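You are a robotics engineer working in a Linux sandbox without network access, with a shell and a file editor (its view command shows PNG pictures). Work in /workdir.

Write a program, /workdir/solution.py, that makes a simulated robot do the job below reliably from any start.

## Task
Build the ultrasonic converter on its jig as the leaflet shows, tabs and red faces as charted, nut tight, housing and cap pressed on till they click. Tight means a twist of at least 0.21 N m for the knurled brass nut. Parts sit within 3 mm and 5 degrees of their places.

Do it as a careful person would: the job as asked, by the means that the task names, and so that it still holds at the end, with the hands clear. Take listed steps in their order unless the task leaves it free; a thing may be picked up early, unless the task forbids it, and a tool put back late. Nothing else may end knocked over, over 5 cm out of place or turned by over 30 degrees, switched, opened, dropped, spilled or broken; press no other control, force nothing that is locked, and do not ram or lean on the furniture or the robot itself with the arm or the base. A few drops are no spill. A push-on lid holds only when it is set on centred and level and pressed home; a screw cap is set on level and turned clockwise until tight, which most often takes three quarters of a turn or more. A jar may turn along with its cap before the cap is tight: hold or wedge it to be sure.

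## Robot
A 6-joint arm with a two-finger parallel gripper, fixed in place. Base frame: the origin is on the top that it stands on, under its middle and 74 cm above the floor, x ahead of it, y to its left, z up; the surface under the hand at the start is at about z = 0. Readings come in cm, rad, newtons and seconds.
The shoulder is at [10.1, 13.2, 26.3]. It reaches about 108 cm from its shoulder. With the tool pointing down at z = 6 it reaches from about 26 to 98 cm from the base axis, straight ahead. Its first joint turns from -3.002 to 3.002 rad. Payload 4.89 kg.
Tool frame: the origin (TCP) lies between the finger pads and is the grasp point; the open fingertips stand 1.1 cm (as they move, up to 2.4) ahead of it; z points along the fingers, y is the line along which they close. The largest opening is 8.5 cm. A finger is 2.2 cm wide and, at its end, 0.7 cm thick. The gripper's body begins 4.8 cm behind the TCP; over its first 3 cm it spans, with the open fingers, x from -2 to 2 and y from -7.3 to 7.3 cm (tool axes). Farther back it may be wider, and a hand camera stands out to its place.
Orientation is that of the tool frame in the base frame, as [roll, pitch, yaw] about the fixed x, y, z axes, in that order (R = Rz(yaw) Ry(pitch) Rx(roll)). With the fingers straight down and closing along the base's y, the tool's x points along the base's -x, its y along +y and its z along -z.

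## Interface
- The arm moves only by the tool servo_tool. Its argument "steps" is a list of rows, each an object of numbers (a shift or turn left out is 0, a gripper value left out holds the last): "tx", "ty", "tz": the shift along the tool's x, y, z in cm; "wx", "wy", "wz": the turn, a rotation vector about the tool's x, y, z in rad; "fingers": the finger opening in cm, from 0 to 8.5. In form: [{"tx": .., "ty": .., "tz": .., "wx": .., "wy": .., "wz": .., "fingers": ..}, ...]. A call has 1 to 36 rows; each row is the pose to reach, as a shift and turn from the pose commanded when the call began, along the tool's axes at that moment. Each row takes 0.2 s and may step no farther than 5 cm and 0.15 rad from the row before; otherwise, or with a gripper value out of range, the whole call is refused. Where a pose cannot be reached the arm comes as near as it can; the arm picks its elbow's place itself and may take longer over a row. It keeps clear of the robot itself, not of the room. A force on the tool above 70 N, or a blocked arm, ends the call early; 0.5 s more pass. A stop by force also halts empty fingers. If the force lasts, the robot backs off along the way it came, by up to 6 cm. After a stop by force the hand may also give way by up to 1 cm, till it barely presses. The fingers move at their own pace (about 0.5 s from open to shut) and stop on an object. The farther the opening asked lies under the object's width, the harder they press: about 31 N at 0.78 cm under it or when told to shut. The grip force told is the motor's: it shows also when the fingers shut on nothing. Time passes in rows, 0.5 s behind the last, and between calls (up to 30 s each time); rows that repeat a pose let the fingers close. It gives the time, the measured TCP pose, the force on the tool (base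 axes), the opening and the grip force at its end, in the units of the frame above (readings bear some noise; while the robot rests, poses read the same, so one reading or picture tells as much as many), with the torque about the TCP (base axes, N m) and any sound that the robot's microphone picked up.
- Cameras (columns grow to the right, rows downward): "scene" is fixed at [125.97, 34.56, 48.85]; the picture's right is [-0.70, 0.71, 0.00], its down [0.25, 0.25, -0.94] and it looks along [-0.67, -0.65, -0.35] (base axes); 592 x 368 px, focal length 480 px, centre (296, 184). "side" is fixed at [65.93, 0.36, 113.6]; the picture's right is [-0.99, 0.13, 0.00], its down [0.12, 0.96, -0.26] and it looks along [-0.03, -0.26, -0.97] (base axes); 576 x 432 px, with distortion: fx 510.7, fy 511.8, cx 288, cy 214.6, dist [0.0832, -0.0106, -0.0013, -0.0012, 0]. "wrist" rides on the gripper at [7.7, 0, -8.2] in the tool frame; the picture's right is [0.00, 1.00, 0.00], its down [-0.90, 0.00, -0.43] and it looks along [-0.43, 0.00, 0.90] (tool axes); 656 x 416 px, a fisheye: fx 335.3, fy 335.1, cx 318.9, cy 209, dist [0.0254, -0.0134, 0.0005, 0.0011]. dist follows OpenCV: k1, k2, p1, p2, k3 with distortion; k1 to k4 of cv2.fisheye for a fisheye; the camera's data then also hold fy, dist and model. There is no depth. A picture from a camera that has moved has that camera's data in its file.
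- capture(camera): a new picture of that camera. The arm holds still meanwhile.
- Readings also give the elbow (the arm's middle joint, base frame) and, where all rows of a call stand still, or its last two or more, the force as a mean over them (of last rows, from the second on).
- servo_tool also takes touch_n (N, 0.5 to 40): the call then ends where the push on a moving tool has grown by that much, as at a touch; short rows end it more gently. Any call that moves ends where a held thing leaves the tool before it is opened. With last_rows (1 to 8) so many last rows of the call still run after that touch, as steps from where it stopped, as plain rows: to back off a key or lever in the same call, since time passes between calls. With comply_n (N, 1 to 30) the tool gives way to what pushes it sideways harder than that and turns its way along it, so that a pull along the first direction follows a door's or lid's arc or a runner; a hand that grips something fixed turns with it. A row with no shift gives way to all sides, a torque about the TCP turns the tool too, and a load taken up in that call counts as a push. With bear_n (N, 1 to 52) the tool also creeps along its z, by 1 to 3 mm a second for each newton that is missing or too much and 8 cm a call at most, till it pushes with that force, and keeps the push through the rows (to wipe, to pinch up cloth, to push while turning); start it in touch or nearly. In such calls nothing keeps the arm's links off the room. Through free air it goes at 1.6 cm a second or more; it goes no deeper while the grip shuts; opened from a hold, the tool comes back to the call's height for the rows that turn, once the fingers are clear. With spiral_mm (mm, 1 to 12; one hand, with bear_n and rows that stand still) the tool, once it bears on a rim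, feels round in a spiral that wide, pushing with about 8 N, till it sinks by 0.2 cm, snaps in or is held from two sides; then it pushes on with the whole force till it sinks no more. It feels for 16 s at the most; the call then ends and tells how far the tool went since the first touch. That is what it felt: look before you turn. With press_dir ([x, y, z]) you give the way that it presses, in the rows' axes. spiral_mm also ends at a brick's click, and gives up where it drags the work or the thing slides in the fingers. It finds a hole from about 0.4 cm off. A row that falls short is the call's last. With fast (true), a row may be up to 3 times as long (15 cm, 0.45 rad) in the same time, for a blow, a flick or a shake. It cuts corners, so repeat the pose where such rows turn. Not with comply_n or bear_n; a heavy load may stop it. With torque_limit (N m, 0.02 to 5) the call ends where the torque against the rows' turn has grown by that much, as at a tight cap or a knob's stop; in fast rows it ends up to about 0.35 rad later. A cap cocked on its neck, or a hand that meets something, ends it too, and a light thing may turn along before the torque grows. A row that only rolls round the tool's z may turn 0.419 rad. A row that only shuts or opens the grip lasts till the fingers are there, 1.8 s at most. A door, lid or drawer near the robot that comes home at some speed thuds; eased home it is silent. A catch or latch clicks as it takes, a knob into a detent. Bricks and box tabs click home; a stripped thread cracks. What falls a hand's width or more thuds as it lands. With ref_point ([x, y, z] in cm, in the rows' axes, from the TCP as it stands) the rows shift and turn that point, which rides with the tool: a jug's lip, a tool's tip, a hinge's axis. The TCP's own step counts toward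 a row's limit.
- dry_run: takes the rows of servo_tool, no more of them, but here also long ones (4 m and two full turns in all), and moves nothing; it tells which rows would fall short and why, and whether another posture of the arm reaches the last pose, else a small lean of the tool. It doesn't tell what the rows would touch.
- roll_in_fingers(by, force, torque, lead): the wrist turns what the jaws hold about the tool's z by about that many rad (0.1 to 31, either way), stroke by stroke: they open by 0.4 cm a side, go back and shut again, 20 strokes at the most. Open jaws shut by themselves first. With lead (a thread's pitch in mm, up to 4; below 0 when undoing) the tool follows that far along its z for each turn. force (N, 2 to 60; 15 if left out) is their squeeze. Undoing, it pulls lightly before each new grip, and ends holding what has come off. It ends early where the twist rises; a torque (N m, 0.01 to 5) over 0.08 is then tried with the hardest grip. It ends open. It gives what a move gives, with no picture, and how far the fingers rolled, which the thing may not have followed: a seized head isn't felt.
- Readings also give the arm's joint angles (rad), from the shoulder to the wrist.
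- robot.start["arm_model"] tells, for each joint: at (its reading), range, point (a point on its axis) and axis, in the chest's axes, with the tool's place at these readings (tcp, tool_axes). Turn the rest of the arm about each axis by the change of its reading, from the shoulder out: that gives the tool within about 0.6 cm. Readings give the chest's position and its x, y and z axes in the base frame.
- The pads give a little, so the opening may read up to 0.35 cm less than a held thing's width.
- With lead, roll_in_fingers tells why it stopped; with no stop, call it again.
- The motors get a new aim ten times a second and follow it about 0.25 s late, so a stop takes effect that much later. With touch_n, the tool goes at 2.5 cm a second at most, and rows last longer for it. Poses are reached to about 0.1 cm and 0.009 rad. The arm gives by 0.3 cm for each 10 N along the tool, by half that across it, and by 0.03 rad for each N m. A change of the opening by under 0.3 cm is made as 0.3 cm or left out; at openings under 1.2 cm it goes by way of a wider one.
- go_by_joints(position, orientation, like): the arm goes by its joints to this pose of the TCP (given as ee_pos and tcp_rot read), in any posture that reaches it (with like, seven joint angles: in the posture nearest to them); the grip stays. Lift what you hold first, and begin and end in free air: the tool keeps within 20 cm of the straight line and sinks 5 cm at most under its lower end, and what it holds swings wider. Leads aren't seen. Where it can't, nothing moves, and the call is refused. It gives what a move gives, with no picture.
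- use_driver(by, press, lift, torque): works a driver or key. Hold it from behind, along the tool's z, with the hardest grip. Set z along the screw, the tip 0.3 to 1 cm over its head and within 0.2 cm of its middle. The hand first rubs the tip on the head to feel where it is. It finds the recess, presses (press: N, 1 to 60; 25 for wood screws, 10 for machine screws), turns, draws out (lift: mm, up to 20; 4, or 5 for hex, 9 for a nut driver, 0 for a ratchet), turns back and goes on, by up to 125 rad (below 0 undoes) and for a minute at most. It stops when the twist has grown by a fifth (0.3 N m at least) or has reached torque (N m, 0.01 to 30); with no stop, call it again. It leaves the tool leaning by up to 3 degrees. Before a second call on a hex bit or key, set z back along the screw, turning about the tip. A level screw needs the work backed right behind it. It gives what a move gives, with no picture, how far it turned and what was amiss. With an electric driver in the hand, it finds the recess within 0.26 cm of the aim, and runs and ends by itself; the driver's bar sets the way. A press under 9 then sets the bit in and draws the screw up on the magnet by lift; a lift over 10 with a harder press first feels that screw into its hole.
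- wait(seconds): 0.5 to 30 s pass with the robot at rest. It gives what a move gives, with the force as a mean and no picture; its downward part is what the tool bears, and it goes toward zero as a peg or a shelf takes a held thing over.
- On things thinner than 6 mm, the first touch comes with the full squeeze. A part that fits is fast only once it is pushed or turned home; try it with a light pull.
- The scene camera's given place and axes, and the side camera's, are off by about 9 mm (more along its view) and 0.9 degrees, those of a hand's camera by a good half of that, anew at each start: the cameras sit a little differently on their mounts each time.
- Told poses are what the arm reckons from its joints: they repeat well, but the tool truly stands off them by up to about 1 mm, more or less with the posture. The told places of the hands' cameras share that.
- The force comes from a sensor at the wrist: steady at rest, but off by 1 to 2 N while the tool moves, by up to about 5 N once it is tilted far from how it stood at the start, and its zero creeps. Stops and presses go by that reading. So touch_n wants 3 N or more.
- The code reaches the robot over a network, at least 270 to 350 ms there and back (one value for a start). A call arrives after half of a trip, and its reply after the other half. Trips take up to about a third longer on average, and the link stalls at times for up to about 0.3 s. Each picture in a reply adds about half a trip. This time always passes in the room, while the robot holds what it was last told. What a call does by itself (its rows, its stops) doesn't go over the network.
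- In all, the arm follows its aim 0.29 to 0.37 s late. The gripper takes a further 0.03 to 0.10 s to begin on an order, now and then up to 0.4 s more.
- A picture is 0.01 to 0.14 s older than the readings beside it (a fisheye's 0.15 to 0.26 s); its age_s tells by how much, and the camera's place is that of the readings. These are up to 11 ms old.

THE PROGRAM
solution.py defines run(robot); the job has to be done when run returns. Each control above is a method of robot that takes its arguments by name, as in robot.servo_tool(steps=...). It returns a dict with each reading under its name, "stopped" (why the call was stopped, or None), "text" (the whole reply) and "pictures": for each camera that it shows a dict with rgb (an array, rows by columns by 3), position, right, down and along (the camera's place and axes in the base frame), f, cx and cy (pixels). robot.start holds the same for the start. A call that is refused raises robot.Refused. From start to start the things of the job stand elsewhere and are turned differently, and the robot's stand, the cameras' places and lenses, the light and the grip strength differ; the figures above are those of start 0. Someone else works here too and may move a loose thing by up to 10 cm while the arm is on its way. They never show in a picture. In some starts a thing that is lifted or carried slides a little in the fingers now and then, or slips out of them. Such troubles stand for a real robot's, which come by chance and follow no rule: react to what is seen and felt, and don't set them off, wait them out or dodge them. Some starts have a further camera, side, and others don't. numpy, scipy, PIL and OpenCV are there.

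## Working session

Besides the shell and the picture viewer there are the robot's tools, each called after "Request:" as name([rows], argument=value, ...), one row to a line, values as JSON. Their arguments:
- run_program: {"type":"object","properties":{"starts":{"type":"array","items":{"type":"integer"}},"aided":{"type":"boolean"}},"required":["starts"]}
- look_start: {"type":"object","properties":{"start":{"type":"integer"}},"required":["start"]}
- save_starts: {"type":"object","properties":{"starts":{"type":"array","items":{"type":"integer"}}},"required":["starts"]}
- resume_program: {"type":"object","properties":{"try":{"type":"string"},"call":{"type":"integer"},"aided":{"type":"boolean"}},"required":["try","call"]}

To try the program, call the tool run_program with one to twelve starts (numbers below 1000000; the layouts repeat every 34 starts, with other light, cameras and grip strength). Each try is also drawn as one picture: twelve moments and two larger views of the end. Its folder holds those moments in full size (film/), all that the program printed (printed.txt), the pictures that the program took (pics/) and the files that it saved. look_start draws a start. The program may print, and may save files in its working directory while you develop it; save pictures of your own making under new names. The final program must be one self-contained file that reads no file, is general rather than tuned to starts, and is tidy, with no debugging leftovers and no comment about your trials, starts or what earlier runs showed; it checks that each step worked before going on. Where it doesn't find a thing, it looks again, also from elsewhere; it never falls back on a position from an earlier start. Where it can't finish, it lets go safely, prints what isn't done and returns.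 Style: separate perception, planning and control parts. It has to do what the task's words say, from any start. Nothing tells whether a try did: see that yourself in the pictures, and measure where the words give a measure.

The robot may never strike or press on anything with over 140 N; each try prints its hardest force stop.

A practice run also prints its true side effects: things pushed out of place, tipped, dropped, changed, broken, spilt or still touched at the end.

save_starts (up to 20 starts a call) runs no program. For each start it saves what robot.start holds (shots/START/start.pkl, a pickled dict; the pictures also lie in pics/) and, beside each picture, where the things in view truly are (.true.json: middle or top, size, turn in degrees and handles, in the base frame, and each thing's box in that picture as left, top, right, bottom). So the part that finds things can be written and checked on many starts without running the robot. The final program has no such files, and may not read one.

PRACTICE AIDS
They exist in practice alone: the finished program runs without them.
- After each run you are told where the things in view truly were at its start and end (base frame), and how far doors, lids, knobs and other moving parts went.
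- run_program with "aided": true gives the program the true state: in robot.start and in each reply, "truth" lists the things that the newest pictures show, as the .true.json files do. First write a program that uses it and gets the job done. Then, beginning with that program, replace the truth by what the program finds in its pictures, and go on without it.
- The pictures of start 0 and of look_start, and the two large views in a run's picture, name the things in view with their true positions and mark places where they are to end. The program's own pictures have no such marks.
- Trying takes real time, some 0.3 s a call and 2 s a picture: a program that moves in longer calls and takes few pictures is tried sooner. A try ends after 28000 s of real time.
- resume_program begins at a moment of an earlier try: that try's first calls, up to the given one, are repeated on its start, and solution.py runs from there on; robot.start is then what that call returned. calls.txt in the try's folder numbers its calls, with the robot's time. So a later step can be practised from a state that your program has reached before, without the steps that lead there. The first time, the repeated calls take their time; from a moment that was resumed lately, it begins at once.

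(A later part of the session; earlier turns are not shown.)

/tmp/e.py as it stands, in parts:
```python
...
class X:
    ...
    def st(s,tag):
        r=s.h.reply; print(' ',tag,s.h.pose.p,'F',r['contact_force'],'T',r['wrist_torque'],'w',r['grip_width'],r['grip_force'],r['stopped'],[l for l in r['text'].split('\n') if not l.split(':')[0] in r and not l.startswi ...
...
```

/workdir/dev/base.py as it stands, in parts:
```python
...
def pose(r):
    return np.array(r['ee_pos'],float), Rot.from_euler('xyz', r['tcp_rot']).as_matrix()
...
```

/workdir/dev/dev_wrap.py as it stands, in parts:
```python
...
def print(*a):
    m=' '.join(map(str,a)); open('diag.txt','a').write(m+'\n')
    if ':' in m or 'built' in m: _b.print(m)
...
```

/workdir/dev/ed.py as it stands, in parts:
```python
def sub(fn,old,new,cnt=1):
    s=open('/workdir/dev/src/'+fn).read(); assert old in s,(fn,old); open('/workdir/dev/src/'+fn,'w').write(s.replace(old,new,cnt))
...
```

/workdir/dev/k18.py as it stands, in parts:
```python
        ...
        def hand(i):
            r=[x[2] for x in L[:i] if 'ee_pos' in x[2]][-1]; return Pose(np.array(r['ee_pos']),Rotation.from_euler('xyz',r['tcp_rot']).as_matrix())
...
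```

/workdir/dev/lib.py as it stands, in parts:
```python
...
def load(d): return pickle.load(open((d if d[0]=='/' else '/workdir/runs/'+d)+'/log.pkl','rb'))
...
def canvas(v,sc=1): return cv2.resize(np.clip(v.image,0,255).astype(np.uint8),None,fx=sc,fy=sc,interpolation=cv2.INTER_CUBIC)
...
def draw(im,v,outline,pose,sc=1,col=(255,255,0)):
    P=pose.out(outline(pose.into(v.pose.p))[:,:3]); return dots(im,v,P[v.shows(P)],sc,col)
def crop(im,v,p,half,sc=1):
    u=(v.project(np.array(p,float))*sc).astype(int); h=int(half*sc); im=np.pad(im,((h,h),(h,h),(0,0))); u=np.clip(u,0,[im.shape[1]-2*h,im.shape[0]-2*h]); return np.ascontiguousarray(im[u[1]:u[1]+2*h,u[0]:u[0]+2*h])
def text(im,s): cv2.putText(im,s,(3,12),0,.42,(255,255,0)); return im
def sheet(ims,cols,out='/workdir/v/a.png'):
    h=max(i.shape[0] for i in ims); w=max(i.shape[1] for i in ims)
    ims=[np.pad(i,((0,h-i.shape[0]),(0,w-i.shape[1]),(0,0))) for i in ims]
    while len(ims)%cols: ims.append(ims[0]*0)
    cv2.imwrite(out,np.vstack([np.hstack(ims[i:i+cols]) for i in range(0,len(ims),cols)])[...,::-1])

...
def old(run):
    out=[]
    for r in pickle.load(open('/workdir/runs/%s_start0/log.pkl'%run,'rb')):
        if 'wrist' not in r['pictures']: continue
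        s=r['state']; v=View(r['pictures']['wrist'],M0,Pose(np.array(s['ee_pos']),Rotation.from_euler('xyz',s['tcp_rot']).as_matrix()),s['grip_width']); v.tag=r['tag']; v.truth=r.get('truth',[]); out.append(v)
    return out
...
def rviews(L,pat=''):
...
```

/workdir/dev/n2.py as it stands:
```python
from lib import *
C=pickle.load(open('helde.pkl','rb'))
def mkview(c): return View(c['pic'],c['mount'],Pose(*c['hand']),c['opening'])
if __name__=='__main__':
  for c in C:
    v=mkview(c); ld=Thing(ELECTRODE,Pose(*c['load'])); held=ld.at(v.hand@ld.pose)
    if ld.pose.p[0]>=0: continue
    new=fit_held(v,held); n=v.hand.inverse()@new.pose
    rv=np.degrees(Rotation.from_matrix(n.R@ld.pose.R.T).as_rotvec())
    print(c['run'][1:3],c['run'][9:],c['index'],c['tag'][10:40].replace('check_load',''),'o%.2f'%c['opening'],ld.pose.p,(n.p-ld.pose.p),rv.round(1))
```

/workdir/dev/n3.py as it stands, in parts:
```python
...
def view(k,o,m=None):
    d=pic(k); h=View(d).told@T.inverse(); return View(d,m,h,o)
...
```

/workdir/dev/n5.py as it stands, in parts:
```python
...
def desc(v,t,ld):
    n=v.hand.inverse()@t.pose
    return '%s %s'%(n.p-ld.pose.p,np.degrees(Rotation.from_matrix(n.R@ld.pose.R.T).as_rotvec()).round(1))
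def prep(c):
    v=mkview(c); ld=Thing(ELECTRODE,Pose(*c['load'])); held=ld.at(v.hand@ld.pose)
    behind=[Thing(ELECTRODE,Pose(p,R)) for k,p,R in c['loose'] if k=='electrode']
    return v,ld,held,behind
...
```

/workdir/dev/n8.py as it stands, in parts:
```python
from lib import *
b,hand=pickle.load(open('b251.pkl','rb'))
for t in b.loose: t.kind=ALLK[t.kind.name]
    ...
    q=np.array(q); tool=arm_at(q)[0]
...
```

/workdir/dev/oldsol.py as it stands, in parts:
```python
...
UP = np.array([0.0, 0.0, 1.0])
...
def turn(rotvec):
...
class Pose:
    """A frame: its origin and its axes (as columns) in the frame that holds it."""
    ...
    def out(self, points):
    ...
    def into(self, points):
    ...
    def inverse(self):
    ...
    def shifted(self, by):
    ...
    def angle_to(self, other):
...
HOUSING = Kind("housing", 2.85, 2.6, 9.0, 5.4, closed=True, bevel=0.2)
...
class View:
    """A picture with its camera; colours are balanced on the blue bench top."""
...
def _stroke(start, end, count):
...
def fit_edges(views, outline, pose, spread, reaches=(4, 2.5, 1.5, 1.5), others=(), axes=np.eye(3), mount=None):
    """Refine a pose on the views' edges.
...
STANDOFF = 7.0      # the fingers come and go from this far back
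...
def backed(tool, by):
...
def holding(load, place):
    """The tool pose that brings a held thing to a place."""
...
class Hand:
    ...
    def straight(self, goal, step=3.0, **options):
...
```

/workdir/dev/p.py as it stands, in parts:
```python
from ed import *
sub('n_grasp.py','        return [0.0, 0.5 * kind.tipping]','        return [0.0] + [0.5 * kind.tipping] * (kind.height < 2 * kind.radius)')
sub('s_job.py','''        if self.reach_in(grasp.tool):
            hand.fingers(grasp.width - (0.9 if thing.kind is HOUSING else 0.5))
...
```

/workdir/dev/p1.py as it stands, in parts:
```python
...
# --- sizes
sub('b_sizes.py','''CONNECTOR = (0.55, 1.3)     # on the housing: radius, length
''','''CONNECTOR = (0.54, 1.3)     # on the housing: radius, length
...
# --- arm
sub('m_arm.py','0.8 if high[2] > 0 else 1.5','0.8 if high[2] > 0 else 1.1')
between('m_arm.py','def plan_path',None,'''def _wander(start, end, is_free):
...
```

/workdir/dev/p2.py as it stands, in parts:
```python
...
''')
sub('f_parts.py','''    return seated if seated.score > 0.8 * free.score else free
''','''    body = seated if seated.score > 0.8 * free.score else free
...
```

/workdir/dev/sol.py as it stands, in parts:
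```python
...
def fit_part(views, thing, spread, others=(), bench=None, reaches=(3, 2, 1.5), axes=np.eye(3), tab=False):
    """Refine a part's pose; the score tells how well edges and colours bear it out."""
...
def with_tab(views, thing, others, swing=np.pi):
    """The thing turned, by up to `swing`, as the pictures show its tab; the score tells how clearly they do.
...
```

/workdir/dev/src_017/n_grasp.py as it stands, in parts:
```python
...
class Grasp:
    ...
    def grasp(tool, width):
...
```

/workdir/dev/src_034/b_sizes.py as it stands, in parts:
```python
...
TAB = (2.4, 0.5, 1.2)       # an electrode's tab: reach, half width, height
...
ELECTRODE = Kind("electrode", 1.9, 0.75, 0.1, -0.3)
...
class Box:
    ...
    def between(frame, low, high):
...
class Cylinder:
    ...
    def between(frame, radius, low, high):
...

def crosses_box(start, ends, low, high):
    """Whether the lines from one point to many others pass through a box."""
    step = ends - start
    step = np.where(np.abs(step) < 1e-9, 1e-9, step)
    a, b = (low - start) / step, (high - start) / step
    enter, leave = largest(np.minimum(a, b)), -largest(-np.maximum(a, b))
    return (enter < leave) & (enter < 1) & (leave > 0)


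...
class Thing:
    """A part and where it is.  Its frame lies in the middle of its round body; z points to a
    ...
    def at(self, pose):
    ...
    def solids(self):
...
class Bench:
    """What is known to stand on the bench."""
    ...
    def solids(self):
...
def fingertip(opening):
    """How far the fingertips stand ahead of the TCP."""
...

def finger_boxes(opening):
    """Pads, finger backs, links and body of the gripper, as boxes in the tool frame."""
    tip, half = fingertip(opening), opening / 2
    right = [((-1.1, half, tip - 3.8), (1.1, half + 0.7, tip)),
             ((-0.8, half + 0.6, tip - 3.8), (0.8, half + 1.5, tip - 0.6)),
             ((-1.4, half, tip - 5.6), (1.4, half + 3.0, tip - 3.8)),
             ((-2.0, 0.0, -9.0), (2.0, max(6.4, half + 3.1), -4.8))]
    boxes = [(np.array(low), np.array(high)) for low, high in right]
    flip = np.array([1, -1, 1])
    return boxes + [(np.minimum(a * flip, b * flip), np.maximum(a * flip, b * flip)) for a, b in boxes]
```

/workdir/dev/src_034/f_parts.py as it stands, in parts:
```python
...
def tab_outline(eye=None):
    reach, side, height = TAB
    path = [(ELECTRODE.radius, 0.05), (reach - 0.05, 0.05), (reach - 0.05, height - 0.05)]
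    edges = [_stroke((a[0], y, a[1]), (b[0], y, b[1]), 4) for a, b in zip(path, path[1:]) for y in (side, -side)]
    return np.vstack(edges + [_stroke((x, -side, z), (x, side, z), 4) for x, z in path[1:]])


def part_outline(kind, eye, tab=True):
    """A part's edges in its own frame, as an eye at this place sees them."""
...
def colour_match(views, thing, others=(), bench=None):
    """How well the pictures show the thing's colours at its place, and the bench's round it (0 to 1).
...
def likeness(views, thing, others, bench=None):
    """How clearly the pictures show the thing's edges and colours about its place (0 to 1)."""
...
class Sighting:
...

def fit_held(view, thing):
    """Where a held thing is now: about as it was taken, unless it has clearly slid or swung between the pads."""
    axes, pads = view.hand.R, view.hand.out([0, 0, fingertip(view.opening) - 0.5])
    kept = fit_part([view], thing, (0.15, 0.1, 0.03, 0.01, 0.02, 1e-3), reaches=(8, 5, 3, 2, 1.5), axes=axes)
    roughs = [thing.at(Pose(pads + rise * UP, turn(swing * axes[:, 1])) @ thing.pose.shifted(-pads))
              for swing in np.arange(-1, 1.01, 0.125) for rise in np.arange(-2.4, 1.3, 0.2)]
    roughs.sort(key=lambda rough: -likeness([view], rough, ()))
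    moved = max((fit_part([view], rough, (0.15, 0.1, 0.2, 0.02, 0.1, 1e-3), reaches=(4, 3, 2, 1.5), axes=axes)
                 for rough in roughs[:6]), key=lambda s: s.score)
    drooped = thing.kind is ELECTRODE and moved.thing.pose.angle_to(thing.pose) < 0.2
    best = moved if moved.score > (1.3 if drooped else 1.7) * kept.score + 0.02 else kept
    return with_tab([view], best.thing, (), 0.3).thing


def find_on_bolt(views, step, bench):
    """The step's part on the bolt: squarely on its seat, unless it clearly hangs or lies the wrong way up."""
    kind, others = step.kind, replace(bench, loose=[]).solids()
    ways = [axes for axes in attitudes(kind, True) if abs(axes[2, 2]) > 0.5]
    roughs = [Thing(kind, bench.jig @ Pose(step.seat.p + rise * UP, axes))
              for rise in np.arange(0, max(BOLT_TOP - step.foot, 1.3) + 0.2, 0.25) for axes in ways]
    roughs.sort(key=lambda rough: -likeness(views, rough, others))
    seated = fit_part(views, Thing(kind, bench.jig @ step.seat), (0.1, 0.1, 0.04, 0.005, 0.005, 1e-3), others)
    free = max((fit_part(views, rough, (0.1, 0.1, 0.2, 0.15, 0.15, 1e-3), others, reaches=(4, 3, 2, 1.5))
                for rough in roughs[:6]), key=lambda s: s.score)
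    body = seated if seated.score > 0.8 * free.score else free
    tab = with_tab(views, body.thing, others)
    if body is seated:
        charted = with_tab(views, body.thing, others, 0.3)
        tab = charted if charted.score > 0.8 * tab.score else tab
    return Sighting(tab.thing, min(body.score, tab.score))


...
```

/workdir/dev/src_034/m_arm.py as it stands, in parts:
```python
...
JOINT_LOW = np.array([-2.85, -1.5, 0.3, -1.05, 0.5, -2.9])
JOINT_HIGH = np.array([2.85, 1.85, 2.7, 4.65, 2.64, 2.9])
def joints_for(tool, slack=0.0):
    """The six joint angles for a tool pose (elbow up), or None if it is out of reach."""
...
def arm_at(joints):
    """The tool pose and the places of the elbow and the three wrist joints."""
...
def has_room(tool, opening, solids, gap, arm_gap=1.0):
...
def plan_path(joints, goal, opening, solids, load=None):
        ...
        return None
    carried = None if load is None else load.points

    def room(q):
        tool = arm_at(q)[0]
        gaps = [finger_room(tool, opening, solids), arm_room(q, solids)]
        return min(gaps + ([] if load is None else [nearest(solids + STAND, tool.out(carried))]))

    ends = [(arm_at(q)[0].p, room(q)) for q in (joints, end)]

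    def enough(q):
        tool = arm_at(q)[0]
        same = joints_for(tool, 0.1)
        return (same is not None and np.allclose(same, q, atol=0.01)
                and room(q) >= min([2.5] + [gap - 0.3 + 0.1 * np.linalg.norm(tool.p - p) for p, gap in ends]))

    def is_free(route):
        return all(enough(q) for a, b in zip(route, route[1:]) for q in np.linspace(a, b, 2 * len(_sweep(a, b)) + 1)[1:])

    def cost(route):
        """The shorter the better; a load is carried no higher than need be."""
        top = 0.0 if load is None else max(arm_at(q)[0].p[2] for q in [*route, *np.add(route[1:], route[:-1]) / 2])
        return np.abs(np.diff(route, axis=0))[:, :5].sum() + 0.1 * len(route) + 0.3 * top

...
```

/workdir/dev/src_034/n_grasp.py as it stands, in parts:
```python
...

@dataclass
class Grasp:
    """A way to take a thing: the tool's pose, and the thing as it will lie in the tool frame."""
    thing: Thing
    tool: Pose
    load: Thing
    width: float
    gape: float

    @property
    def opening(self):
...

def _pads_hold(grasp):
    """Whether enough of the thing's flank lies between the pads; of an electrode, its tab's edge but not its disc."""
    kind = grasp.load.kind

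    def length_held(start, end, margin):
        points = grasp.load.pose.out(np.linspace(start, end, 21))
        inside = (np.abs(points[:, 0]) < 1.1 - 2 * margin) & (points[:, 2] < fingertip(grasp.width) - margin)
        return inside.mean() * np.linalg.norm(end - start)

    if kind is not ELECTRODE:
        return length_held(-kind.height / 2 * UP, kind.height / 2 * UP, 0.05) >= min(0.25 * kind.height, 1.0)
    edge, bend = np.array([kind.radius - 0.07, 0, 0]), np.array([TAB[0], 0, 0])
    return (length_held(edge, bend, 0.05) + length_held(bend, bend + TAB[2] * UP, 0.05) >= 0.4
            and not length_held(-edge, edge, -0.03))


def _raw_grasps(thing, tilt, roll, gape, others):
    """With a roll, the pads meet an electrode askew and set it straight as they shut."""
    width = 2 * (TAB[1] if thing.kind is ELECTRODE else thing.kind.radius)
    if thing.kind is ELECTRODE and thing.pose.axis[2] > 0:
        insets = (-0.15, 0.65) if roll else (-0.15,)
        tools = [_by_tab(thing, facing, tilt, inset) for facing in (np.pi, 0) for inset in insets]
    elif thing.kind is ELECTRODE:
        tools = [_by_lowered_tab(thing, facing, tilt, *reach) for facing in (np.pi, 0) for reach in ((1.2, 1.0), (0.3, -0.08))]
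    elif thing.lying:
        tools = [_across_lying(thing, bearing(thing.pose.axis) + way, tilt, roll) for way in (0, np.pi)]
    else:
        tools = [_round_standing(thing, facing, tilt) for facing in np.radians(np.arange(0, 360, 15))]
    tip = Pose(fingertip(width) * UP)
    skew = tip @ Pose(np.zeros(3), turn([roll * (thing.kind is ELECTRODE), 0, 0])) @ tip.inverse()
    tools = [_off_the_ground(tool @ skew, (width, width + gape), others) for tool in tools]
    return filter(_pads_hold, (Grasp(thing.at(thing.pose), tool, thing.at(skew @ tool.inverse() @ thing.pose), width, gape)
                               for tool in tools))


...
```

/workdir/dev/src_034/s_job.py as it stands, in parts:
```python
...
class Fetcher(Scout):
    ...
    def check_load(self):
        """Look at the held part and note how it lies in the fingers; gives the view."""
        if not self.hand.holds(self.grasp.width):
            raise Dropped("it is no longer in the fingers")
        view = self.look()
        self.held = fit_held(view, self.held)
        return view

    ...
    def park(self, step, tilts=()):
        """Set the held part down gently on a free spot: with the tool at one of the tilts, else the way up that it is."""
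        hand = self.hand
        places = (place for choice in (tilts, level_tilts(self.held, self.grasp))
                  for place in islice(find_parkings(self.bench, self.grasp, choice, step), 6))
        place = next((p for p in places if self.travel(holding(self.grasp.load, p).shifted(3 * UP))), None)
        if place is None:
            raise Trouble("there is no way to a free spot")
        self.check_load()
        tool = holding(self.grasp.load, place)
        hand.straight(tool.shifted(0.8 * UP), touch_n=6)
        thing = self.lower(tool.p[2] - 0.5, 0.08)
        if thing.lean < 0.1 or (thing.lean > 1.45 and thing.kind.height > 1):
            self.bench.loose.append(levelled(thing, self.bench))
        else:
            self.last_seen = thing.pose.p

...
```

```bash
cd /workdir/dev; export OMP_NUM_THREADS=1; cat > q1.py <<'EOF'
from ed import *
# things
sub('b_sizes.py','''def crosses_box(start''','''@dataclass
class Backdrop:
    """A solid in the background: an edge that shows against it can't be told from its own."""
    solid: object

    def hides(self, eye, points, margin=0.0):
        return self.solid.hides(eye, eye + 6 * (points - eye), margin + 0.2)


def crosses_box(start''')
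sub('b_sizes.py','''def finger_boxes(opening):''','''def pads_hold(load, opening, slack=0.0):
    """Whether enough of a thing in the tool frame lies between the pads; of an electrode, its tab's edge but not its disc."""
    kind = load.kind

    def length_held(start, end, margin):
        points = load.pose.out(np.linspace(start, end, 21))
        inside = (np.abs(points[:, 0]) < 1.1 - 2 * margin) & (points[:, 2] < fingertip(opening) - margin)
        return inside.mean() * np.linalg.norm(end - start)

    margin = 0.05 - slack
    if kind is not ELECTRODE:
        return length_held(-kind.height / 2 * UP, kind.height / 2 * UP, margin) >= min(0.25 * kind.height, 1.0)
    edge, bend = np.array([kind.radius - 0.07, 0, 0]), np.array([TAB[0], 0, 0])
    return (length_held(edge, bend, margin) + length_held(bend, bend + TAB[2] * UP, margin) >= 0.4
            and not length_held(-edge, edge, slack - 0.03))


def finger_boxes(opening):''')
between('n_grasp.py','def _pads_hold(grasp)','def _raw_grasps','')
sub('n_grasp.py','''    return filter(_pads_hold, (Grasp(thing.at(thing.pose), tool, thing.at(skew @ tool.inverse() @ thing.pose), width, gape)
                               for tool in tools))''','''    grasps = (Grasp(thing.at(thing.pose), tool, thing.at(skew @ tool.inverse() @ thing.pose), width, gape) for tool in tools)
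    return (grasp for grasp in grasps if pads_hold(grasp.load, width))''')
between('f_parts.py','def fit_held(view','def find_on_bolt','''def _fit_in_pads(view, thing, slid, swung, others, reaches):
    """Refine a held thing's pose.  The pads centre what they grip: of an electrode the tab, round which its disc may turn."""
    by_tab = thing.kind is ELECTRODE
    gripped = by_tab * np.array([TAB[0] - 0.05, 0, TAB[2] / 2])
    spread = (0.15, 0.03 if by_tab else 0.1, slid, 0.2 * swung, swung, 0.05 if by_tab else 1e-3)
    fit = fit_edges([view], lambda eye: part_outline(thing.kind, eye + gripped) - np.r_[gripped, 0, 0, 0],
                    thing.pose @ Pose(gripped), spread, reaches, others, view.hand.R)
    thing = thing.at(fit.pose @ Pose(-gripped))
    return Sighting(thing, fit.support * colour_match([view], thing, others))


def fit_held(view, thing, bench):
    """Where a held thing is now: about as it was taken, unless it has clearly slid or swung between the pads."""
    def is_held(other):
        return pads_hold(other.at(view.hand.inverse() @ other.pose), view.opening, 0.25)

    others = [Backdrop(solid) for other in bench.loose if other.kind is thing.kind for solid in other.solids()]
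    kept = _fit_in_pads(view, thing, 0.03, 0.02, others, (8, 5, 3, 2, 1.5))
    pads = view.hand.out([0, 0, fingertip(view.opening) - 0.5])
    roughs = [thing.at(Pose(pads + rise * UP, turn(swing * view.hand.R[:, 1])) @ thing.pose.shifted(-pads))
              for swing in np.arange(-1, 1.01, 0.125) for rise in np.arange(-2.4, 1.3, 0.2)]
    roughs = sorted(filter(is_held, roughs), key=lambda rough: -likeness([view], rough, others))
    fits = [_fit_in_pads(view, rough, 0.2, 0.1, others, (4, 3, 2, 1.5)) for rough in roughs[:6]]
    moved = max((fit for fit in fits if is_held(fit.thing)), key=lambda s: s.score, default=kept)
    drooped = thing.kind is ELECTRODE and moved.thing.pose.angle_to(thing.pose) < 0.2
    return moved.thing if moved.score > (1.3 if drooped else 1.7) * kept.score + 0.02 else kept.thing


''')
sub('s_job.py','fit_held(view, self.held)','fit_held(view, self.held, self.bench)')
EOF
python q1.py; ./mk.sh; cat > n9.py <<'EOF'
from lib import *
from n5 import C, prep, desc
import oldsol as O
R={(o[0],o[1]):o for o in pickle.load(open('rel.pkl','rb'))}
def oldfit(c):
    v=O.View(c['pic'],c['mount'],O.Pose(*c['hand']),c['opening']); h=O.Thing(O.ELECTRODE,v.hand@O.Pose(*c['load']))
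    r=O.fit_held(v,h); return Thing(ELECTRODE,Pose(r.pose.p,r.pose.R))
def padang(v,t):
    l=v.hand.inverse()@t.pose; tab=l.out([2.35,0,0.6]); p=l.into([tab[0],0,tab[2]]); return np.degrees(np.arctan2(p[1],p[0]))
rows=[]
for i,c in enumerate(C):
    v,ld,held,behind=prep(c)
    new=fit_held(v,held,Bench(loose=behind)); old=oldfit(c)
    diff=np.linalg.norm(new.pose.p-old.pose.p)+2*new.pose.angle_to(old.pose)
    if diff>0.5 or '251' in c['run']: print(i,c['run'][1:3],c['run'][9:],c['index'],ld.pose.p,'old',desc(v,old,ld),'new',desc(v,new,ld))
    r=R.get((c['run'],c['index']))
    if r is not None:
        a,b_=v.hand.inverse()@old.pose,v.hand.inverse()@new.pose
        rows.append((np.sign(ld.pose.p[0]),c['run'][:3]=='033',r[4],r[4]-padang(v,old)+padang(v,new),*(a.p-r[2]),*(b_.p-r[2]),r[5]))
A=np.array(rows,float); pickle.dump(A,open('n9.pkl','wb'))
for side in (1,-1):
  for only in (0,1):
    B=A[(A[:,0]==side)&(A[:,1]>=only)&(np.abs(A[:,2])<8)]
    print(side,only,len(B),'yaw old %.2f/%.1f new %.2f/%.1f'%(np.sqrt((B[:,2]**2).mean()),np.abs(B[:,2]).max(),np.sqrt((B[:,3]**2).mean()),np.abs(B[:,3]).max()),'xy old',B[:,4:6].mean(0),B[:,4:6].std(0).round(3),'new',B[:,7:9].mean(0),B[:,7:9].std(0).round(3))
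EOF
timeout 570 python n9.py | sed 's/  */ /g'
```

```text
5 30 217 90 [-2.57 0.06 3.46] old [ 0. -0.01 0. ] [1. 0.1 8.9] new [-0.41 0.05 -0. ] [ 0.1 0.3 -1.1]
8 30 217 120 [-2.56 -0.06 3.56] old [ 0.01 0.08 -1. ] [ 0.9 -2.5 16.1] new [ 0.07 0.06 -0.01] [ 0. -0.3 -2. ]
9 30 217 123 [-2.5 -0. 3.56] old [-0.36 0.04 -0.49] [ 0.3 -7.2 17.2] new [ 0.03 0.06 -0.92] [ 0.1 -4.3 -2.6]
14 30 217 226 [-2.54 -0.02 3.53] old [-0.18 0.09 -0.72] [ 0.3 -6.2 14.5] new [ 0.06 0.08 -1. ] [ 0.1 -3.8 -2. ]
15 30 217 229 [-2.48 0.04 3.53] old [-0.36 0. -0.49] [ 0.3 -7.6 14.9] new [-0.15 0.01 -0.71] [ 0. -6.2 -1.2]
16 30 217 252 [-2.56 0. 2.62] old [ 0.45 -0.01 0.89] [ 0.7 21.2 4.5] new [0.22 0.01 1.22] [-0.3 19.2 -0.1]
17 30 217 254 [-2.58 0.1 1.99] old [0.09 0.01 0.01] [-0. 0.6 -0.2] new [0.57 0.03 1.74] [ 0.3 33.6 -1.4]
45 30 222 94 [ 2.23 -0. 3.82] old [-0.03 -0.14 -0.01] [ 1.3 -0.2 -3.5] new [ 0.42 -0.11 -0.76] [ 0.7 3.9 -2.4]
55 30 224 135 [-2.59 0. 2.6 ] old [-0.07 -0.07 0.3 ] [ 0.2 -1.9 -2.6] new [ 0.25 -0.06 -0.01] [ 0. -0.5 1.4]
156 21 29 166 [ 2.52 -0.01 2.42] old [-0.62 0.01 -2.14] [ 0. 48. -0.5] new [-0.49 0.01 -2.72] [-0. 36.9 0.2]
157 21 29 169 [ 2.46 -0.62 1.73] old [-0.48 -0.02 -0.27] [ 1.2 44.8 -0.6] new [-0.61 0.04 -1.67] [ 0.2 37.4 0.6]
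158 21 29 171 [ 2.42 -0.52 1.73] old [-0.43 -0.02 -0.22] [ 5.9 44.6 3.4] new [-0.57 0.07 -0.68] [-1.1 42.6 2.4]
159 21 29 173 [ 2.43 -0.34 1.72] old [-0.38 -0.02 -0.06] [ 7. 44.1 13. ] new [-0.67 -0.06 -1.06] [ 1. 40.7 -1.8]
194 21 51 186 [-2.4 0.19 1.84] old [ 0.02 -0.01 0. ] [ 0. 0.6 -0.4] new [-0.06 -0.22 0.32] [ 0.5 -7. 4.6]
209 27 103 147 [-2.64 0.12 3.64] old [ 0.01 -0.04 -1.03] [ 0.9 -4.6 15.5] new [-0. 0.02 0. ] [-0. 0.1 -0.7]
210 27 103 150 [-2.65 0.14 3.64] old [-0.37 -0.09 -0.54] [ 0.1 -9.7 14.6] new [-0.01 -0.1 -0.93] [ 0.5 -6.7 1.2]
220 27 105 101 [ 2.56 -0. 2.34] old [-0.05 -0.04 0.39] [ 0.4 -7.3 1.7] new [ 0.12 -0.03 0.08] [-0. -1.8 -0.7]
276 34 251 71 [-2.55 0. 2.62] old [-0.03 -0.1 -0.06] [ 0.1 1.3 -0.9] new [ 0.07 -0.02 -0.04] [ 0. -0.8 0.3]
277 34 251 71 [-2.5 0. 2.66] old [ 0.12 -0.03 -0.3 ] [-0.2 10.2 -2.1] new [-0.01 -0.01 -0.03] [-0. -0.6 0.2]
278 34 251 71 [-2.6 0. 2.58] old [-0.01 -0.12 0. ] [ 0. 0.4 -0.3] new [ 0.15 -0.02 -0.03] [ 0. -0.7 0.5]
279 34 251 77 [-2.55 0. 2.62] old [-0.06 -0.15 -0.01] [-0. -1.1 0.8] new [-0.03 -0.08 -0.04] [ 0. -0.8 1.7]
280 34 251 77 [-2.5 0. 2.66] old [-0.15 -0.15 -0.01] [-0. -1.2 0.8] new [-0.12 -0.06 -0.05] [ 0. -1. 1.3]
281 34 251 77 [-2.6 0. 2.58] old [-0.02 -0.16 0.05] [-0.1 -2. 1.1] new [ 0.05 -0.06 -0.03] [ 0. -0.8 1.4]
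282 34 251 79 [-2.55 0. 2.62] old [ 0.25 -0.03 -0.38] [-0.3 11. -2.5] new [ 0.06 -0.11 -0.06] [-0. -1.4 2.5]
283 34 251 79 [-2.5 0. 2.66] old [-0.17 -0.1 -0.01] [0. 0.5 9. ] new [-0.02 -0.06 -0.05] [-0. -1.1 1.4]
284 34 251 79 [-2.6 0. 2.58] old [-0. -0.1 0. ] [0. 0.7 0. ] new [ 0.14 -0.12 -0.06] [ 0. -1.5 2.7]
285 34 251 84 [-2.55 0. 2.62] old [-0.33 -0.01 -0.01] [-0. -0.2 -2.7] new [ 0.09 -0.12 -0.4 ] [-0. -7.3 2.6]
286 34 251 84 [-2.5 0. 2.66] old [-0.07 -0.12 -0.34] [ 0.1 -7. -0.1] new [ 0.03 -0.03 -0.41] [ 0. -7. 0.7]
287 34 251 84 [-2.6 0. 2.58] old [-0.25 -0.02 -0.01] [-0. -0.3 -2.7] new [ 0.07 -0.03 -0.27] [ 0. -7.4 0.6]
288 34 251 86 [-2.55 0. 2.62] old [-0.28 -0.09 -0.02] [-0. -7.9 -0.6] new [ 0.03 -0.08 -0.32] [ 0.1 -6.2 1.9]
289 34 251 86 [-2.5 0. 2.66] old [ 0.64 -0.11 -1.01] [-0.1 -2.3 -0.2] new [ 0.11 -0.09 -0.49] [ 0.2 -5.7 1.8]
290 34 251 86 [-2.6 0. 2.58] old [-0.24 -0.09 0.03] [-0. -7.9 -0.5] new [ 0.3 -0.09 -0.49] [ 0.2 -5.1 1.8]
1 0 71 yaw old 1.24/2.8 new 1.52/3.5 xy old [-0.01 0. ] [0.03 0.03] new [-0. 0.] [0.04 0.03]
1 1 38 yaw old 1.23/2.8 new 1.58/3.5 xy old [-0.02 0. ] [0.02 0.03] new [-0.01 0. ] [0.03 0.03]
-1 0 25 yaw old 1.66/3.0 new 2.13/4.4 xy old [-0.01 0.01] [0.07 0.04] new [0.07 0.01] [0.05 0.04]
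-1 1 10 yaw old 1.74/3.0 new 2.20/4.2 xy old [-0.04 -0. ] [0.03 0.05] new [0.05 0. ] [0.04 0.04]
```

```bash
cd /workdir/dev; export OMP_NUM_THREADS=1; cat > n10.py <<'EOF'
from lib import *
from n5 import C, prep, desc
R={(o[0],o[1]):o for o in pickle.load(open('rel.pkl','rb'))}
G=np.array([2.35,0,0.6])
def fit(view,thing,others,tab,sy=0.03,syaw=0.05,reaches=(8,5,3,2,1.5),sx=0.15,sz=0.03,sw=0.02):
    f=fit_edges([view],lambda eye: part_outline(ELECTRODE,eye+G,tab)-np.r_[G,0,0,0],thing.pose@Pose(G),(sx,sy,sz,0.004,sw,syaw),reaches,others,view.hand.R)
    return thing.at(f.pose@Pose(-G))
res={}
for c in C:
    r=R.get((c['run'],c['index']))
    if r is None or abs(r[4])>8: continue
    v,ld,held,behind=prep(c); others=[Backdrop(s) for t in behind for s in t.solids()]
    if abs(ld.pose.p[0])<2.3 or abs(ld.pose.p[2]-2.55)>0.3: continue
    o=fit_part([v],held,(0.15,0.1,0.03,0.01,0.02,1e-3),reaches=(8,5,3,2,1.5),axes=v.hand.R).thing
    a=fit(v,held,others,True); b=fit(v,held,others,False)
    V=dict(prior=held,old=with_tab([v],o,(),0.3).thing,tab=a,notab=b,tab_then_notab=fit(v,a,others,False,reaches=(2,1.5)),notab_wt=with_tab([v],b,(),0.3).thing,notab_wt05=with_tab([v],b,(),0.05).thing,
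      loose=fit(v,held,others,True,0.08,0.03),loose_notab=fit(v,held,others,False,0.06,0.03))
    for k,t in V.items():
        l=v.hand.inverse()@t.pose
        res.setdefault((int(np.sign(ld.pose.p[0])),k),[]).append([*(l.p-r[2]),np.degrees(Rotation.from_matrix(l.R@r[3].T).as_rotvec()[2])])
np.set_printoptions(precision=3)
for k in sorted(res):
    A=np.array(res[k]); print(k,len(A),'mean',A.mean(0),'sd',A.std(0),'maxyaw %.1f'%np.abs(A[:,3]).max())
EOF
timeout 570 python n10.py
```

```text
(-1, 'loose') 25 mean [ 0.051  0.011 -0.079 -0.176] sd [0.062 0.055 0.046 1.697] maxyaw 3.6
(-1, 'loose_notab') 25 mean [-0.002  0.015 -0.058 -0.186] sd [0.053 0.06  0.042 1.904] maxyaw 4.2
(-1, 'notab') 25 mean [-0.005  0.023 -0.056 -0.442] sd [0.055 0.07  0.042 2.383] maxyaw 4.4
(-1, 'notab_wt') 25 mean [-0.     0.024 -0.056  0.022] sd [0.059 0.073 0.042 2.336] maxyaw 7.4
(-1, 'notab_wt05') 25 mean [ 0.     0.023 -0.056 -0.318] sd [0.06  0.072 0.042 2.258] maxyaw 5.7
(-1, 'old') 25 mean [-0.003  0.012 -0.05   0.267] sd [0.063 0.054 0.046 1.732] maxyaw 3.1
(-1, 'prior') 25 mean [ 0.038  0.007 -0.048 -0.081] sd [0.09  0.079 0.048 1.856] maxyaw 3.9
(-1, 'tab') 25 mean [ 0.059  0.009 -0.083 -0.133] sd [0.054 0.04  0.045 1.787] maxyaw 3.6
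(-1, 'tab_then_notab') 25 mean [ 0.036  0.004 -0.076 -0.02 ] sd [0.049 0.046 0.046 2.024] maxyaw 3.5
(1, 'loose') 63 mean [-0.003  0.     0.017 -0.51 ] sd [0.034 0.028 0.056 1.139] maxyaw 3.2
(1, 'loose_notab') 63 mean [-0.005  0.     0.014 -0.463] sd [0.032 0.028 0.054 1.132] maxyaw 3.2
(1, 'notab') 63 mean [-0.005  0.     0.014 -0.39 ] sd [0.033 0.028 0.054 1.485] maxyaw 3.2
(1, 'notab_wt') 63 mean [-0.01   0.     0.014 -0.475] sd [0.031 0.028 0.054 1.479] maxyaw 7.3
(1, 'notab_wt05') 63 mean [-0.009  0.001  0.014 -0.382] sd [0.031 0.028 0.054 1.253] maxyaw 3.4
(1, 'old') 63 mean [-0.005  0.     0.005 -0.4  ] sd [0.032 0.029 0.053 1.173] maxyaw 3.1
(1, 'prior') 63 mean [-0.004 -0.007 -0.009 -0.563] sd [0.11  0.095 0.055 1.661] maxyaw 3.5
(1, 'tab') 63 mean [-0.002  0.     0.016 -0.387] sd [0.035 0.028 0.055 1.459] maxyaw 3.2
(1, 'tab_then_notab') 63 mean [-0.012  0.001  0.031 -0.378] sd [0.033 0.028 0.057 1.455] maxyaw 3.2
```

```bash
cd /workdir/dev; export OMP_NUM_THREADS=1; cat > n11.py <<'EOF'
src=open('n10.py').read()
exec(src.split("res={}")[0])
import sol
from sol import _stroke
orig=sol.tab_outline
def variant(bend,top):
    def f(eye=None):
        e=orig(); e[-8:-4,0],e[-8:-4,2]=bend; e[-4:,0],e[-4:,2]=top; return e
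    return f
VAR={'orig':orig,'outer':variant((2.4,-0.05),(2.35,1.15)),'outer2':variant((2.4,-0.05),(2.4,1.15)),'outer3':variant((2.4,-0.05),(2.3,1.15))}
res={}
for c in C:
    r=R.get((c['run'],c['index']))
    if r is None or abs(r[4])>8: continue
    v,ld,held,behind=prep(c); others=[Backdrop(s) for t in behind for s in t.solids()]
    if abs(ld.pose.p[0])<2.3 or abs(ld.pose.p[2]-2.55)>0.3: continue
    for k,f in VAR.items():
        sol.tab_outline=f
        for sy,sw in ((0.08,0.03),(0.05,0.03)):
            l=v.hand.inverse()@fit(v,held,others,True,sy,sw).pose
            res.setdefault((int(np.sign(ld.pose.p[0])),k,sy),[]).append([*(l.p-r[2]),np.degrees(Rotation.from_matrix(l.R@r[3].T).as_rotvec()[2])])
np.set_printoptions(precision=3)
for k in sorted(res):
    A=np.array(res[k]); print(k,len(A),'mean',A.mean(0),'sd',A.std(0),'maxyaw %.1f'%np.abs(A[:,3]).max())
EOF
timeout 570 python n11.py; grep -n "tab_outline" src/*.py
```

```text
(-1, 'orig', 0.05) 25 mean [ 0.057  0.012 -0.079 -0.143] sd [0.061 0.053 0.044 1.698] maxyaw 4.1
(-1, 'orig', 0.08) 25 mean [ 0.051  0.011 -0.079 -0.176] sd [0.062 0.055 0.046 1.697] maxyaw 3.6
(-1, 'outer', 0.05) 25 mean [ 0.027  0.008 -0.072 -0.095] sd [0.06  0.056 0.047 1.823] maxyaw 4.1
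(-1, 'outer', 0.08) 25 mean [ 0.021  0.012 -0.068 -0.223] sd [0.053 0.059 0.036 1.759] maxyaw 3.7
(-1, 'outer2', 0.05) 25 mean [ 0.005  0.009 -0.059 -0.1  ] sd [0.051 0.059 0.045 1.759] maxyaw 3.9
(-1, 'outer2', 0.08) 25 mean [ 0.004  0.007 -0.059 -0.122] sd [0.051 0.06  0.045 1.756] maxyaw 3.8
(-1, 'outer3', 0.05) 25 mean [ 0.049 -0.001 -0.081  0.019] sd [0.072 0.044 0.045 1.653] maxyaw 3.9
(-1, 'outer3', 0.08) 25 mean [ 0.043  0.006 -0.081 -0.154] sd [0.066 0.05  0.044 1.701] maxyaw 3.9
(1, 'orig', 0.05) 63 mean [-0.003  0.     0.017 -0.429] sd [0.034 0.028 0.056 1.129] maxyaw 3.2
(1, 'orig', 0.08) 63 mean [-0.003  0.     0.017 -0.51 ] sd [0.034 0.028 0.056 1.139] maxyaw 3.2
(1, 'outer', 0.05) 63 mean [-0.004  0.     0.019 -0.449] sd [0.033 0.028 0.055 1.134] maxyaw 3.2
(1, 'outer', 0.08) 63 mean [-0.005  0.001  0.019 -0.517] sd [0.033 0.028 0.055 1.143] maxyaw 3.2
(1, 'outer2', 0.05) 63 mean [-0.006  0.     0.013 -0.459] sd [0.032 0.028 0.055 1.131] maxyaw 3.1
(1, 'outer2', 0.08) 63 mean [-0.006  0.001  0.013 -0.517] sd [0.033 0.028 0.055 1.149] maxyaw 3.1
(1, 'outer3', 0.05) 63 mean [-0.006  0.     0.014 -0.452] sd [0.033 0.028 0.055 1.106] maxyaw 3.2
(1, 'outer3', 0.08) 63 mean [-0.006  0.     0.015 -0.5  ] sd [0.033 0.028 0.055 1.111] maxyaw 3.2
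src/f_parts.py:14:def tab_outline(eye=None):
src/f_parts.py:38:        edges = np.vstack([edges[edges[:, 0] < kind.radius - 0.08], tab_outline()])
src/f_parts.py:174:    rim, disc = tab_outline(), Cylinder(pose, ELECTRODE.radius, ELECTRODE.height / 2)
```

```bash
cd /workdir/dev; export OMP_NUM_THREADS=1; cat > q2.py <<'EOF'
from ed import *
sub('f_parts.py','def tab_outline(eye=None):','def tab_outline():')
sub('f_parts.py','[_stroke((x, -side, z), (x, side, z), 4) for x, z in path[1:]])','[_stroke((reach, -side, z), (reach, side, z), 4) for z in (-0.05, height - 0.05)])')
sub('f_parts.py','spread = (0.15, 0.03 if by_tab else 0.1, slid, 0.2 * swung, swung, 0.05 if by_tab else 1e-3)','spread = (0.15, 0.06 if by_tab else 0.1, slid, 0.2 * swung, swung, 0.03 if by_tab else 1e-3)')
sub('m_arm.py','''    ends = [(arm_at(q)[0].p, room(q)) for q in (joints, end)]

    def enough(q):
        tool = arm_at(q)[0]
        same = joints_for(tool, 0.1)
''','''    ends = [(arm_at(q)[0].p, room(q)) for q in (joints, end)]
    overreach = max(0.0, *(JOINT_LOW - joints), *(joints - JOINT_HIGH))

    def enough(q):
        """Whether a posture will do; near the ends it may be as cramped or as far stretched as they are."""
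        tool = arm_at(q)[0]
        same = joints_for(tool, max(0.1, overreach + 0.01))
''')
sub('s_job.py','''        tool = holding(self.grasp.load, place)
        hand.straight(tool.shifted(0.8 * UP), touch_n=6)
''','''        tool = holding(self.grasp.load, place)
        if not all(has_room(pose, self.grasp.width, self.bench.solids(), 0.0, 0.5)
                   for pose in (tool.shifted(0.8 * UP), backed(tool.shifted(0.8 * UP), STANDOFF))):
            tool = hand.pose.shifted(-self.held.foot * UP)
        hand.straight(tool.shifted(0.8 * UP), touch_n=6)
''')
EOF
python q2.py; ./mk.sh; timeout 200 python n8.py; cat > n12.py <<'EOF'
from lib import *
import oldsol as O
from n5 import desc
OK={k.name:k for k in (O.SLEEVE,O.ELECTRODE,O.RING,O.MASS,O.WASHER,O.NUT,O.HOUSING,O.CAP)}
n=0; D=[]
for d in sys.argv[1:]:
  for d in sorted(glob.glob('/workdir/runs/'+d+'_start*')):
    L=load(d); V=rviews(L,'check_load')
    for v in V:
        if v.grasp is None: continue
        ld=v.grasp.load; held=ld.at(v.hand@ld.pose); new=fit_held(v,held,v.bench)
        ov=O.View(L[v.index][2]['pictures']['wrist'],v.st['mount'],O.Pose(v.hand.p,v.hand.R),v.opening)
        o=O.fit_held(ov,O.Thing(OK[ld.kind.name],O.Pose(held.pose.p,held.pose.R))); old=held.at(Pose(o.pose.p,o.pose.R))
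        diff=np.linalg.norm(new.pose.p-old.pose.p)+2*new.pose.angle_to(old.pose); n+=1; D.append(diff)
        if diff>0.3: print(d[-12:],v.index,v.tag[:22],ld.pose.p,'old',desc(v,old,ld),'new',desc(v,new,ld),flush=True)
    del L,V
print(n,np.percentile(D,[50,90,99]))
EOF
(timeout 540 python n12.py 033 > o1 2>&1 &  timeout 540 python n12.py 030 > o2 2>&1; wait); cat o1 o2 | sed 's/  */ /g'
```

```text
[-1.68  1.45  0.04  1.    1.54  0.06] [ 11.47 -79.89   8.72] room 7.7 7.2 10 0 s
[-1.68  1.6   0.04  0.6   1.54  0.06] [ 12.88 -67.06   1.6 ] room 0.8 -0.1 9 0 s
[-1.68  1.7   0.04  0.3   1.54  0.06] [ 13.72 -59.4    1.23] room -4.1 -0.8 11 0 s
[-1.68  1.62  0.1   0.6   1.54  0.06] [ 13.11 -64.96  -1.16] room -2.9 -2.8 9 0 s
[-1.4   0.3   2.    2.3   1.57  3.05] [ 28.03 -48.76  16.58] room 7.4 5.2 4 0 s
[-1.4  0.3  2.   2.3  0.3  0. ] [ 50.79 -44.83  33.63] room 7.4 8.3 10 0 s
[-1.4  -0.2   2.85  2.3   1.57  0.  ] [21.12 -8.71  7.23] room -2.3 -0.7 14 0 s
033_start235 134 electrode 3:_bring/_ai [-2.57 -0.08 2.57] old [-0.04 -0.02 -0. ] [ 0. -0.5 -1. ] new [ 0.18 -0.05 -0.23] [ 0.5 1.3 -0.2]
208 [0.01 0.1 0.27]
030_start217 90 electrode 1:_bring/_ai [-2.57 0.06 3.46] old [ 0. -0.01 0. ] [1. 0.1 8.9] new [-0. -0. 0.] [ 0. 0.1 -0. ]
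030_start217 92 electrode 1:_bring/_ai [-2.56 0.05 3.46] old [-0.31 0.1 -0.66] [ -0.3 -9.9 -12.2] new [-0.37 0.06 -0.6 ] [-0.3 -9.6 -1.1]
030_start217 120 electrode 1:_bring/che [-2.56 -0.06 3.56] old [ 0.01 0.08 -1. ] [ 0.9 -2.5 16.1] new [ 0.76 -0.02 -0.46] [-0. 22.5 -0.7]
030_start217 123 electrode 1:_bring/_ai [-2.5 -0. 3.56] old [-0.36 0.04 -0.49] [ 0.3 -7.2 17.2] new [-0.17 0.02 -0.69] [-0.3 -5.9 -2.1]
030_start217 226 electrode 3:_bring/che [-2.54 -0.02 3.53] old [-0.18 0.09 -0.72] [ 0.3 -6.2 14.5] new [ 0.06 0.05 -1.01] [ 0. -3.1 -0.8]
030_start217 229 electrode 3:_bring/_ai [-2.48 0.04 3.53] old [-0.36 0. -0.49] [ 0.3 -7.6 14.9] new [-0.18 0. -0.68] [ 0. -6.2 -1. ]
030_start217 254 electrode 3:_bring/_ai [-2.58 0.1 1.99] old [0.09 0.01 0.01] [-0. 0.6 -0.2] new [ 1.26 -0.08 2.84] [ 0.2 54.1 0.2]
030_start217 501 housing:_bring/fetch/p [-1.36 -0. 1.15] old [-2.51 0.06 1.57] [0.2 0.4 0. ] new [ 0.26 -0.06 0.03] [ 0.1 2.2 -0. ]
030_start218 87 electrode 1:_bring/_ai [-2.54 -0. 2.63] old [ 0.1 -0.11 0.01] [0. 1.4 0.3] new [-0.19 -0.08 0.27] [0.2 3.4 1.1]
030_start224 135 electrode 3:_bring/_ai [-2.59 0. 2.6 ] old [-0.07 -0.07 0.3 ] [ 0.2 -1.9 -2.6] new [ 0.19 -0.05 0.02] [0. 0.1 0.8]
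219 [0.01 0.14 1.79]
```

```bash
cd /workdir/dev; export OMP_NUM_THREADS=1; cat > n13.py <<'EOF'
from lib import *
import oldsol as O, sol
from n5 import desc
OK={k.name:k for k in (O.SLEEVE,O.ELECTRODE,O.RING,O.MASS,O.WASHER,O.NUT,O.HOUSING,O.CAP)}
ims=[]
for d,idx in (('030_start217',(501,252,254)),('030_start218',(87,))):
    L=load(d); V=rviews(L,'check_load')
    for v in V:
        if v.index not in idx: continue
        ld=v.grasp.load; held=ld.at(v.hand@ld.pose); new=fit_held(v,held,v.bench)
        ov=O.View(L[v.index][2]['pictures']['wrist'],v.st['mount'],O.Pose(v.hand.p,v.hand.R),v.opening)
        o=O.fit_held(ov,O.Thing(OK[ld.kind.name],O.Pose(held.pose.p,held.pose.R))); old=held.at(Pose(o.pose.p,o.pose.R))
        print(v.index,ld.pose.axis,v.opening,[pads_hold(t.at(v.hand.inverse()@t.pose),v.opening,0.25) for t in (held,old,new)])
        sc=1.5 if ld.kind is HOUSING else 3
        im=canvas(v,sc); draw(im,v,partial(part_outline,ld.kind),old.pose,sc,(255,255,0)); draw(im,v,partial(part_outline,ld.kind),new.pose,sc,(0,255,0))
        ims.append(text(crop(im,v,v.hand.out([-1.5,0,2.5]) ,240/sc,sc),d[-3:]+' %d old yellow, new green'%v.index))
sheet(ims,4)
EOF
python n13.py
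```

```text
252 [ 0.01  0.   -1.  ] 0.99 [True, True, True]
254 [-0.02  0.   -1.  ] 0.99 [True, False, True]
501 [ 0.87  0.   -0.5 ] 5.52 [np.True_, np.True_, np.True_]
87 [-0.    0.01 -1.  ] 1.0 [True, True, True]
```

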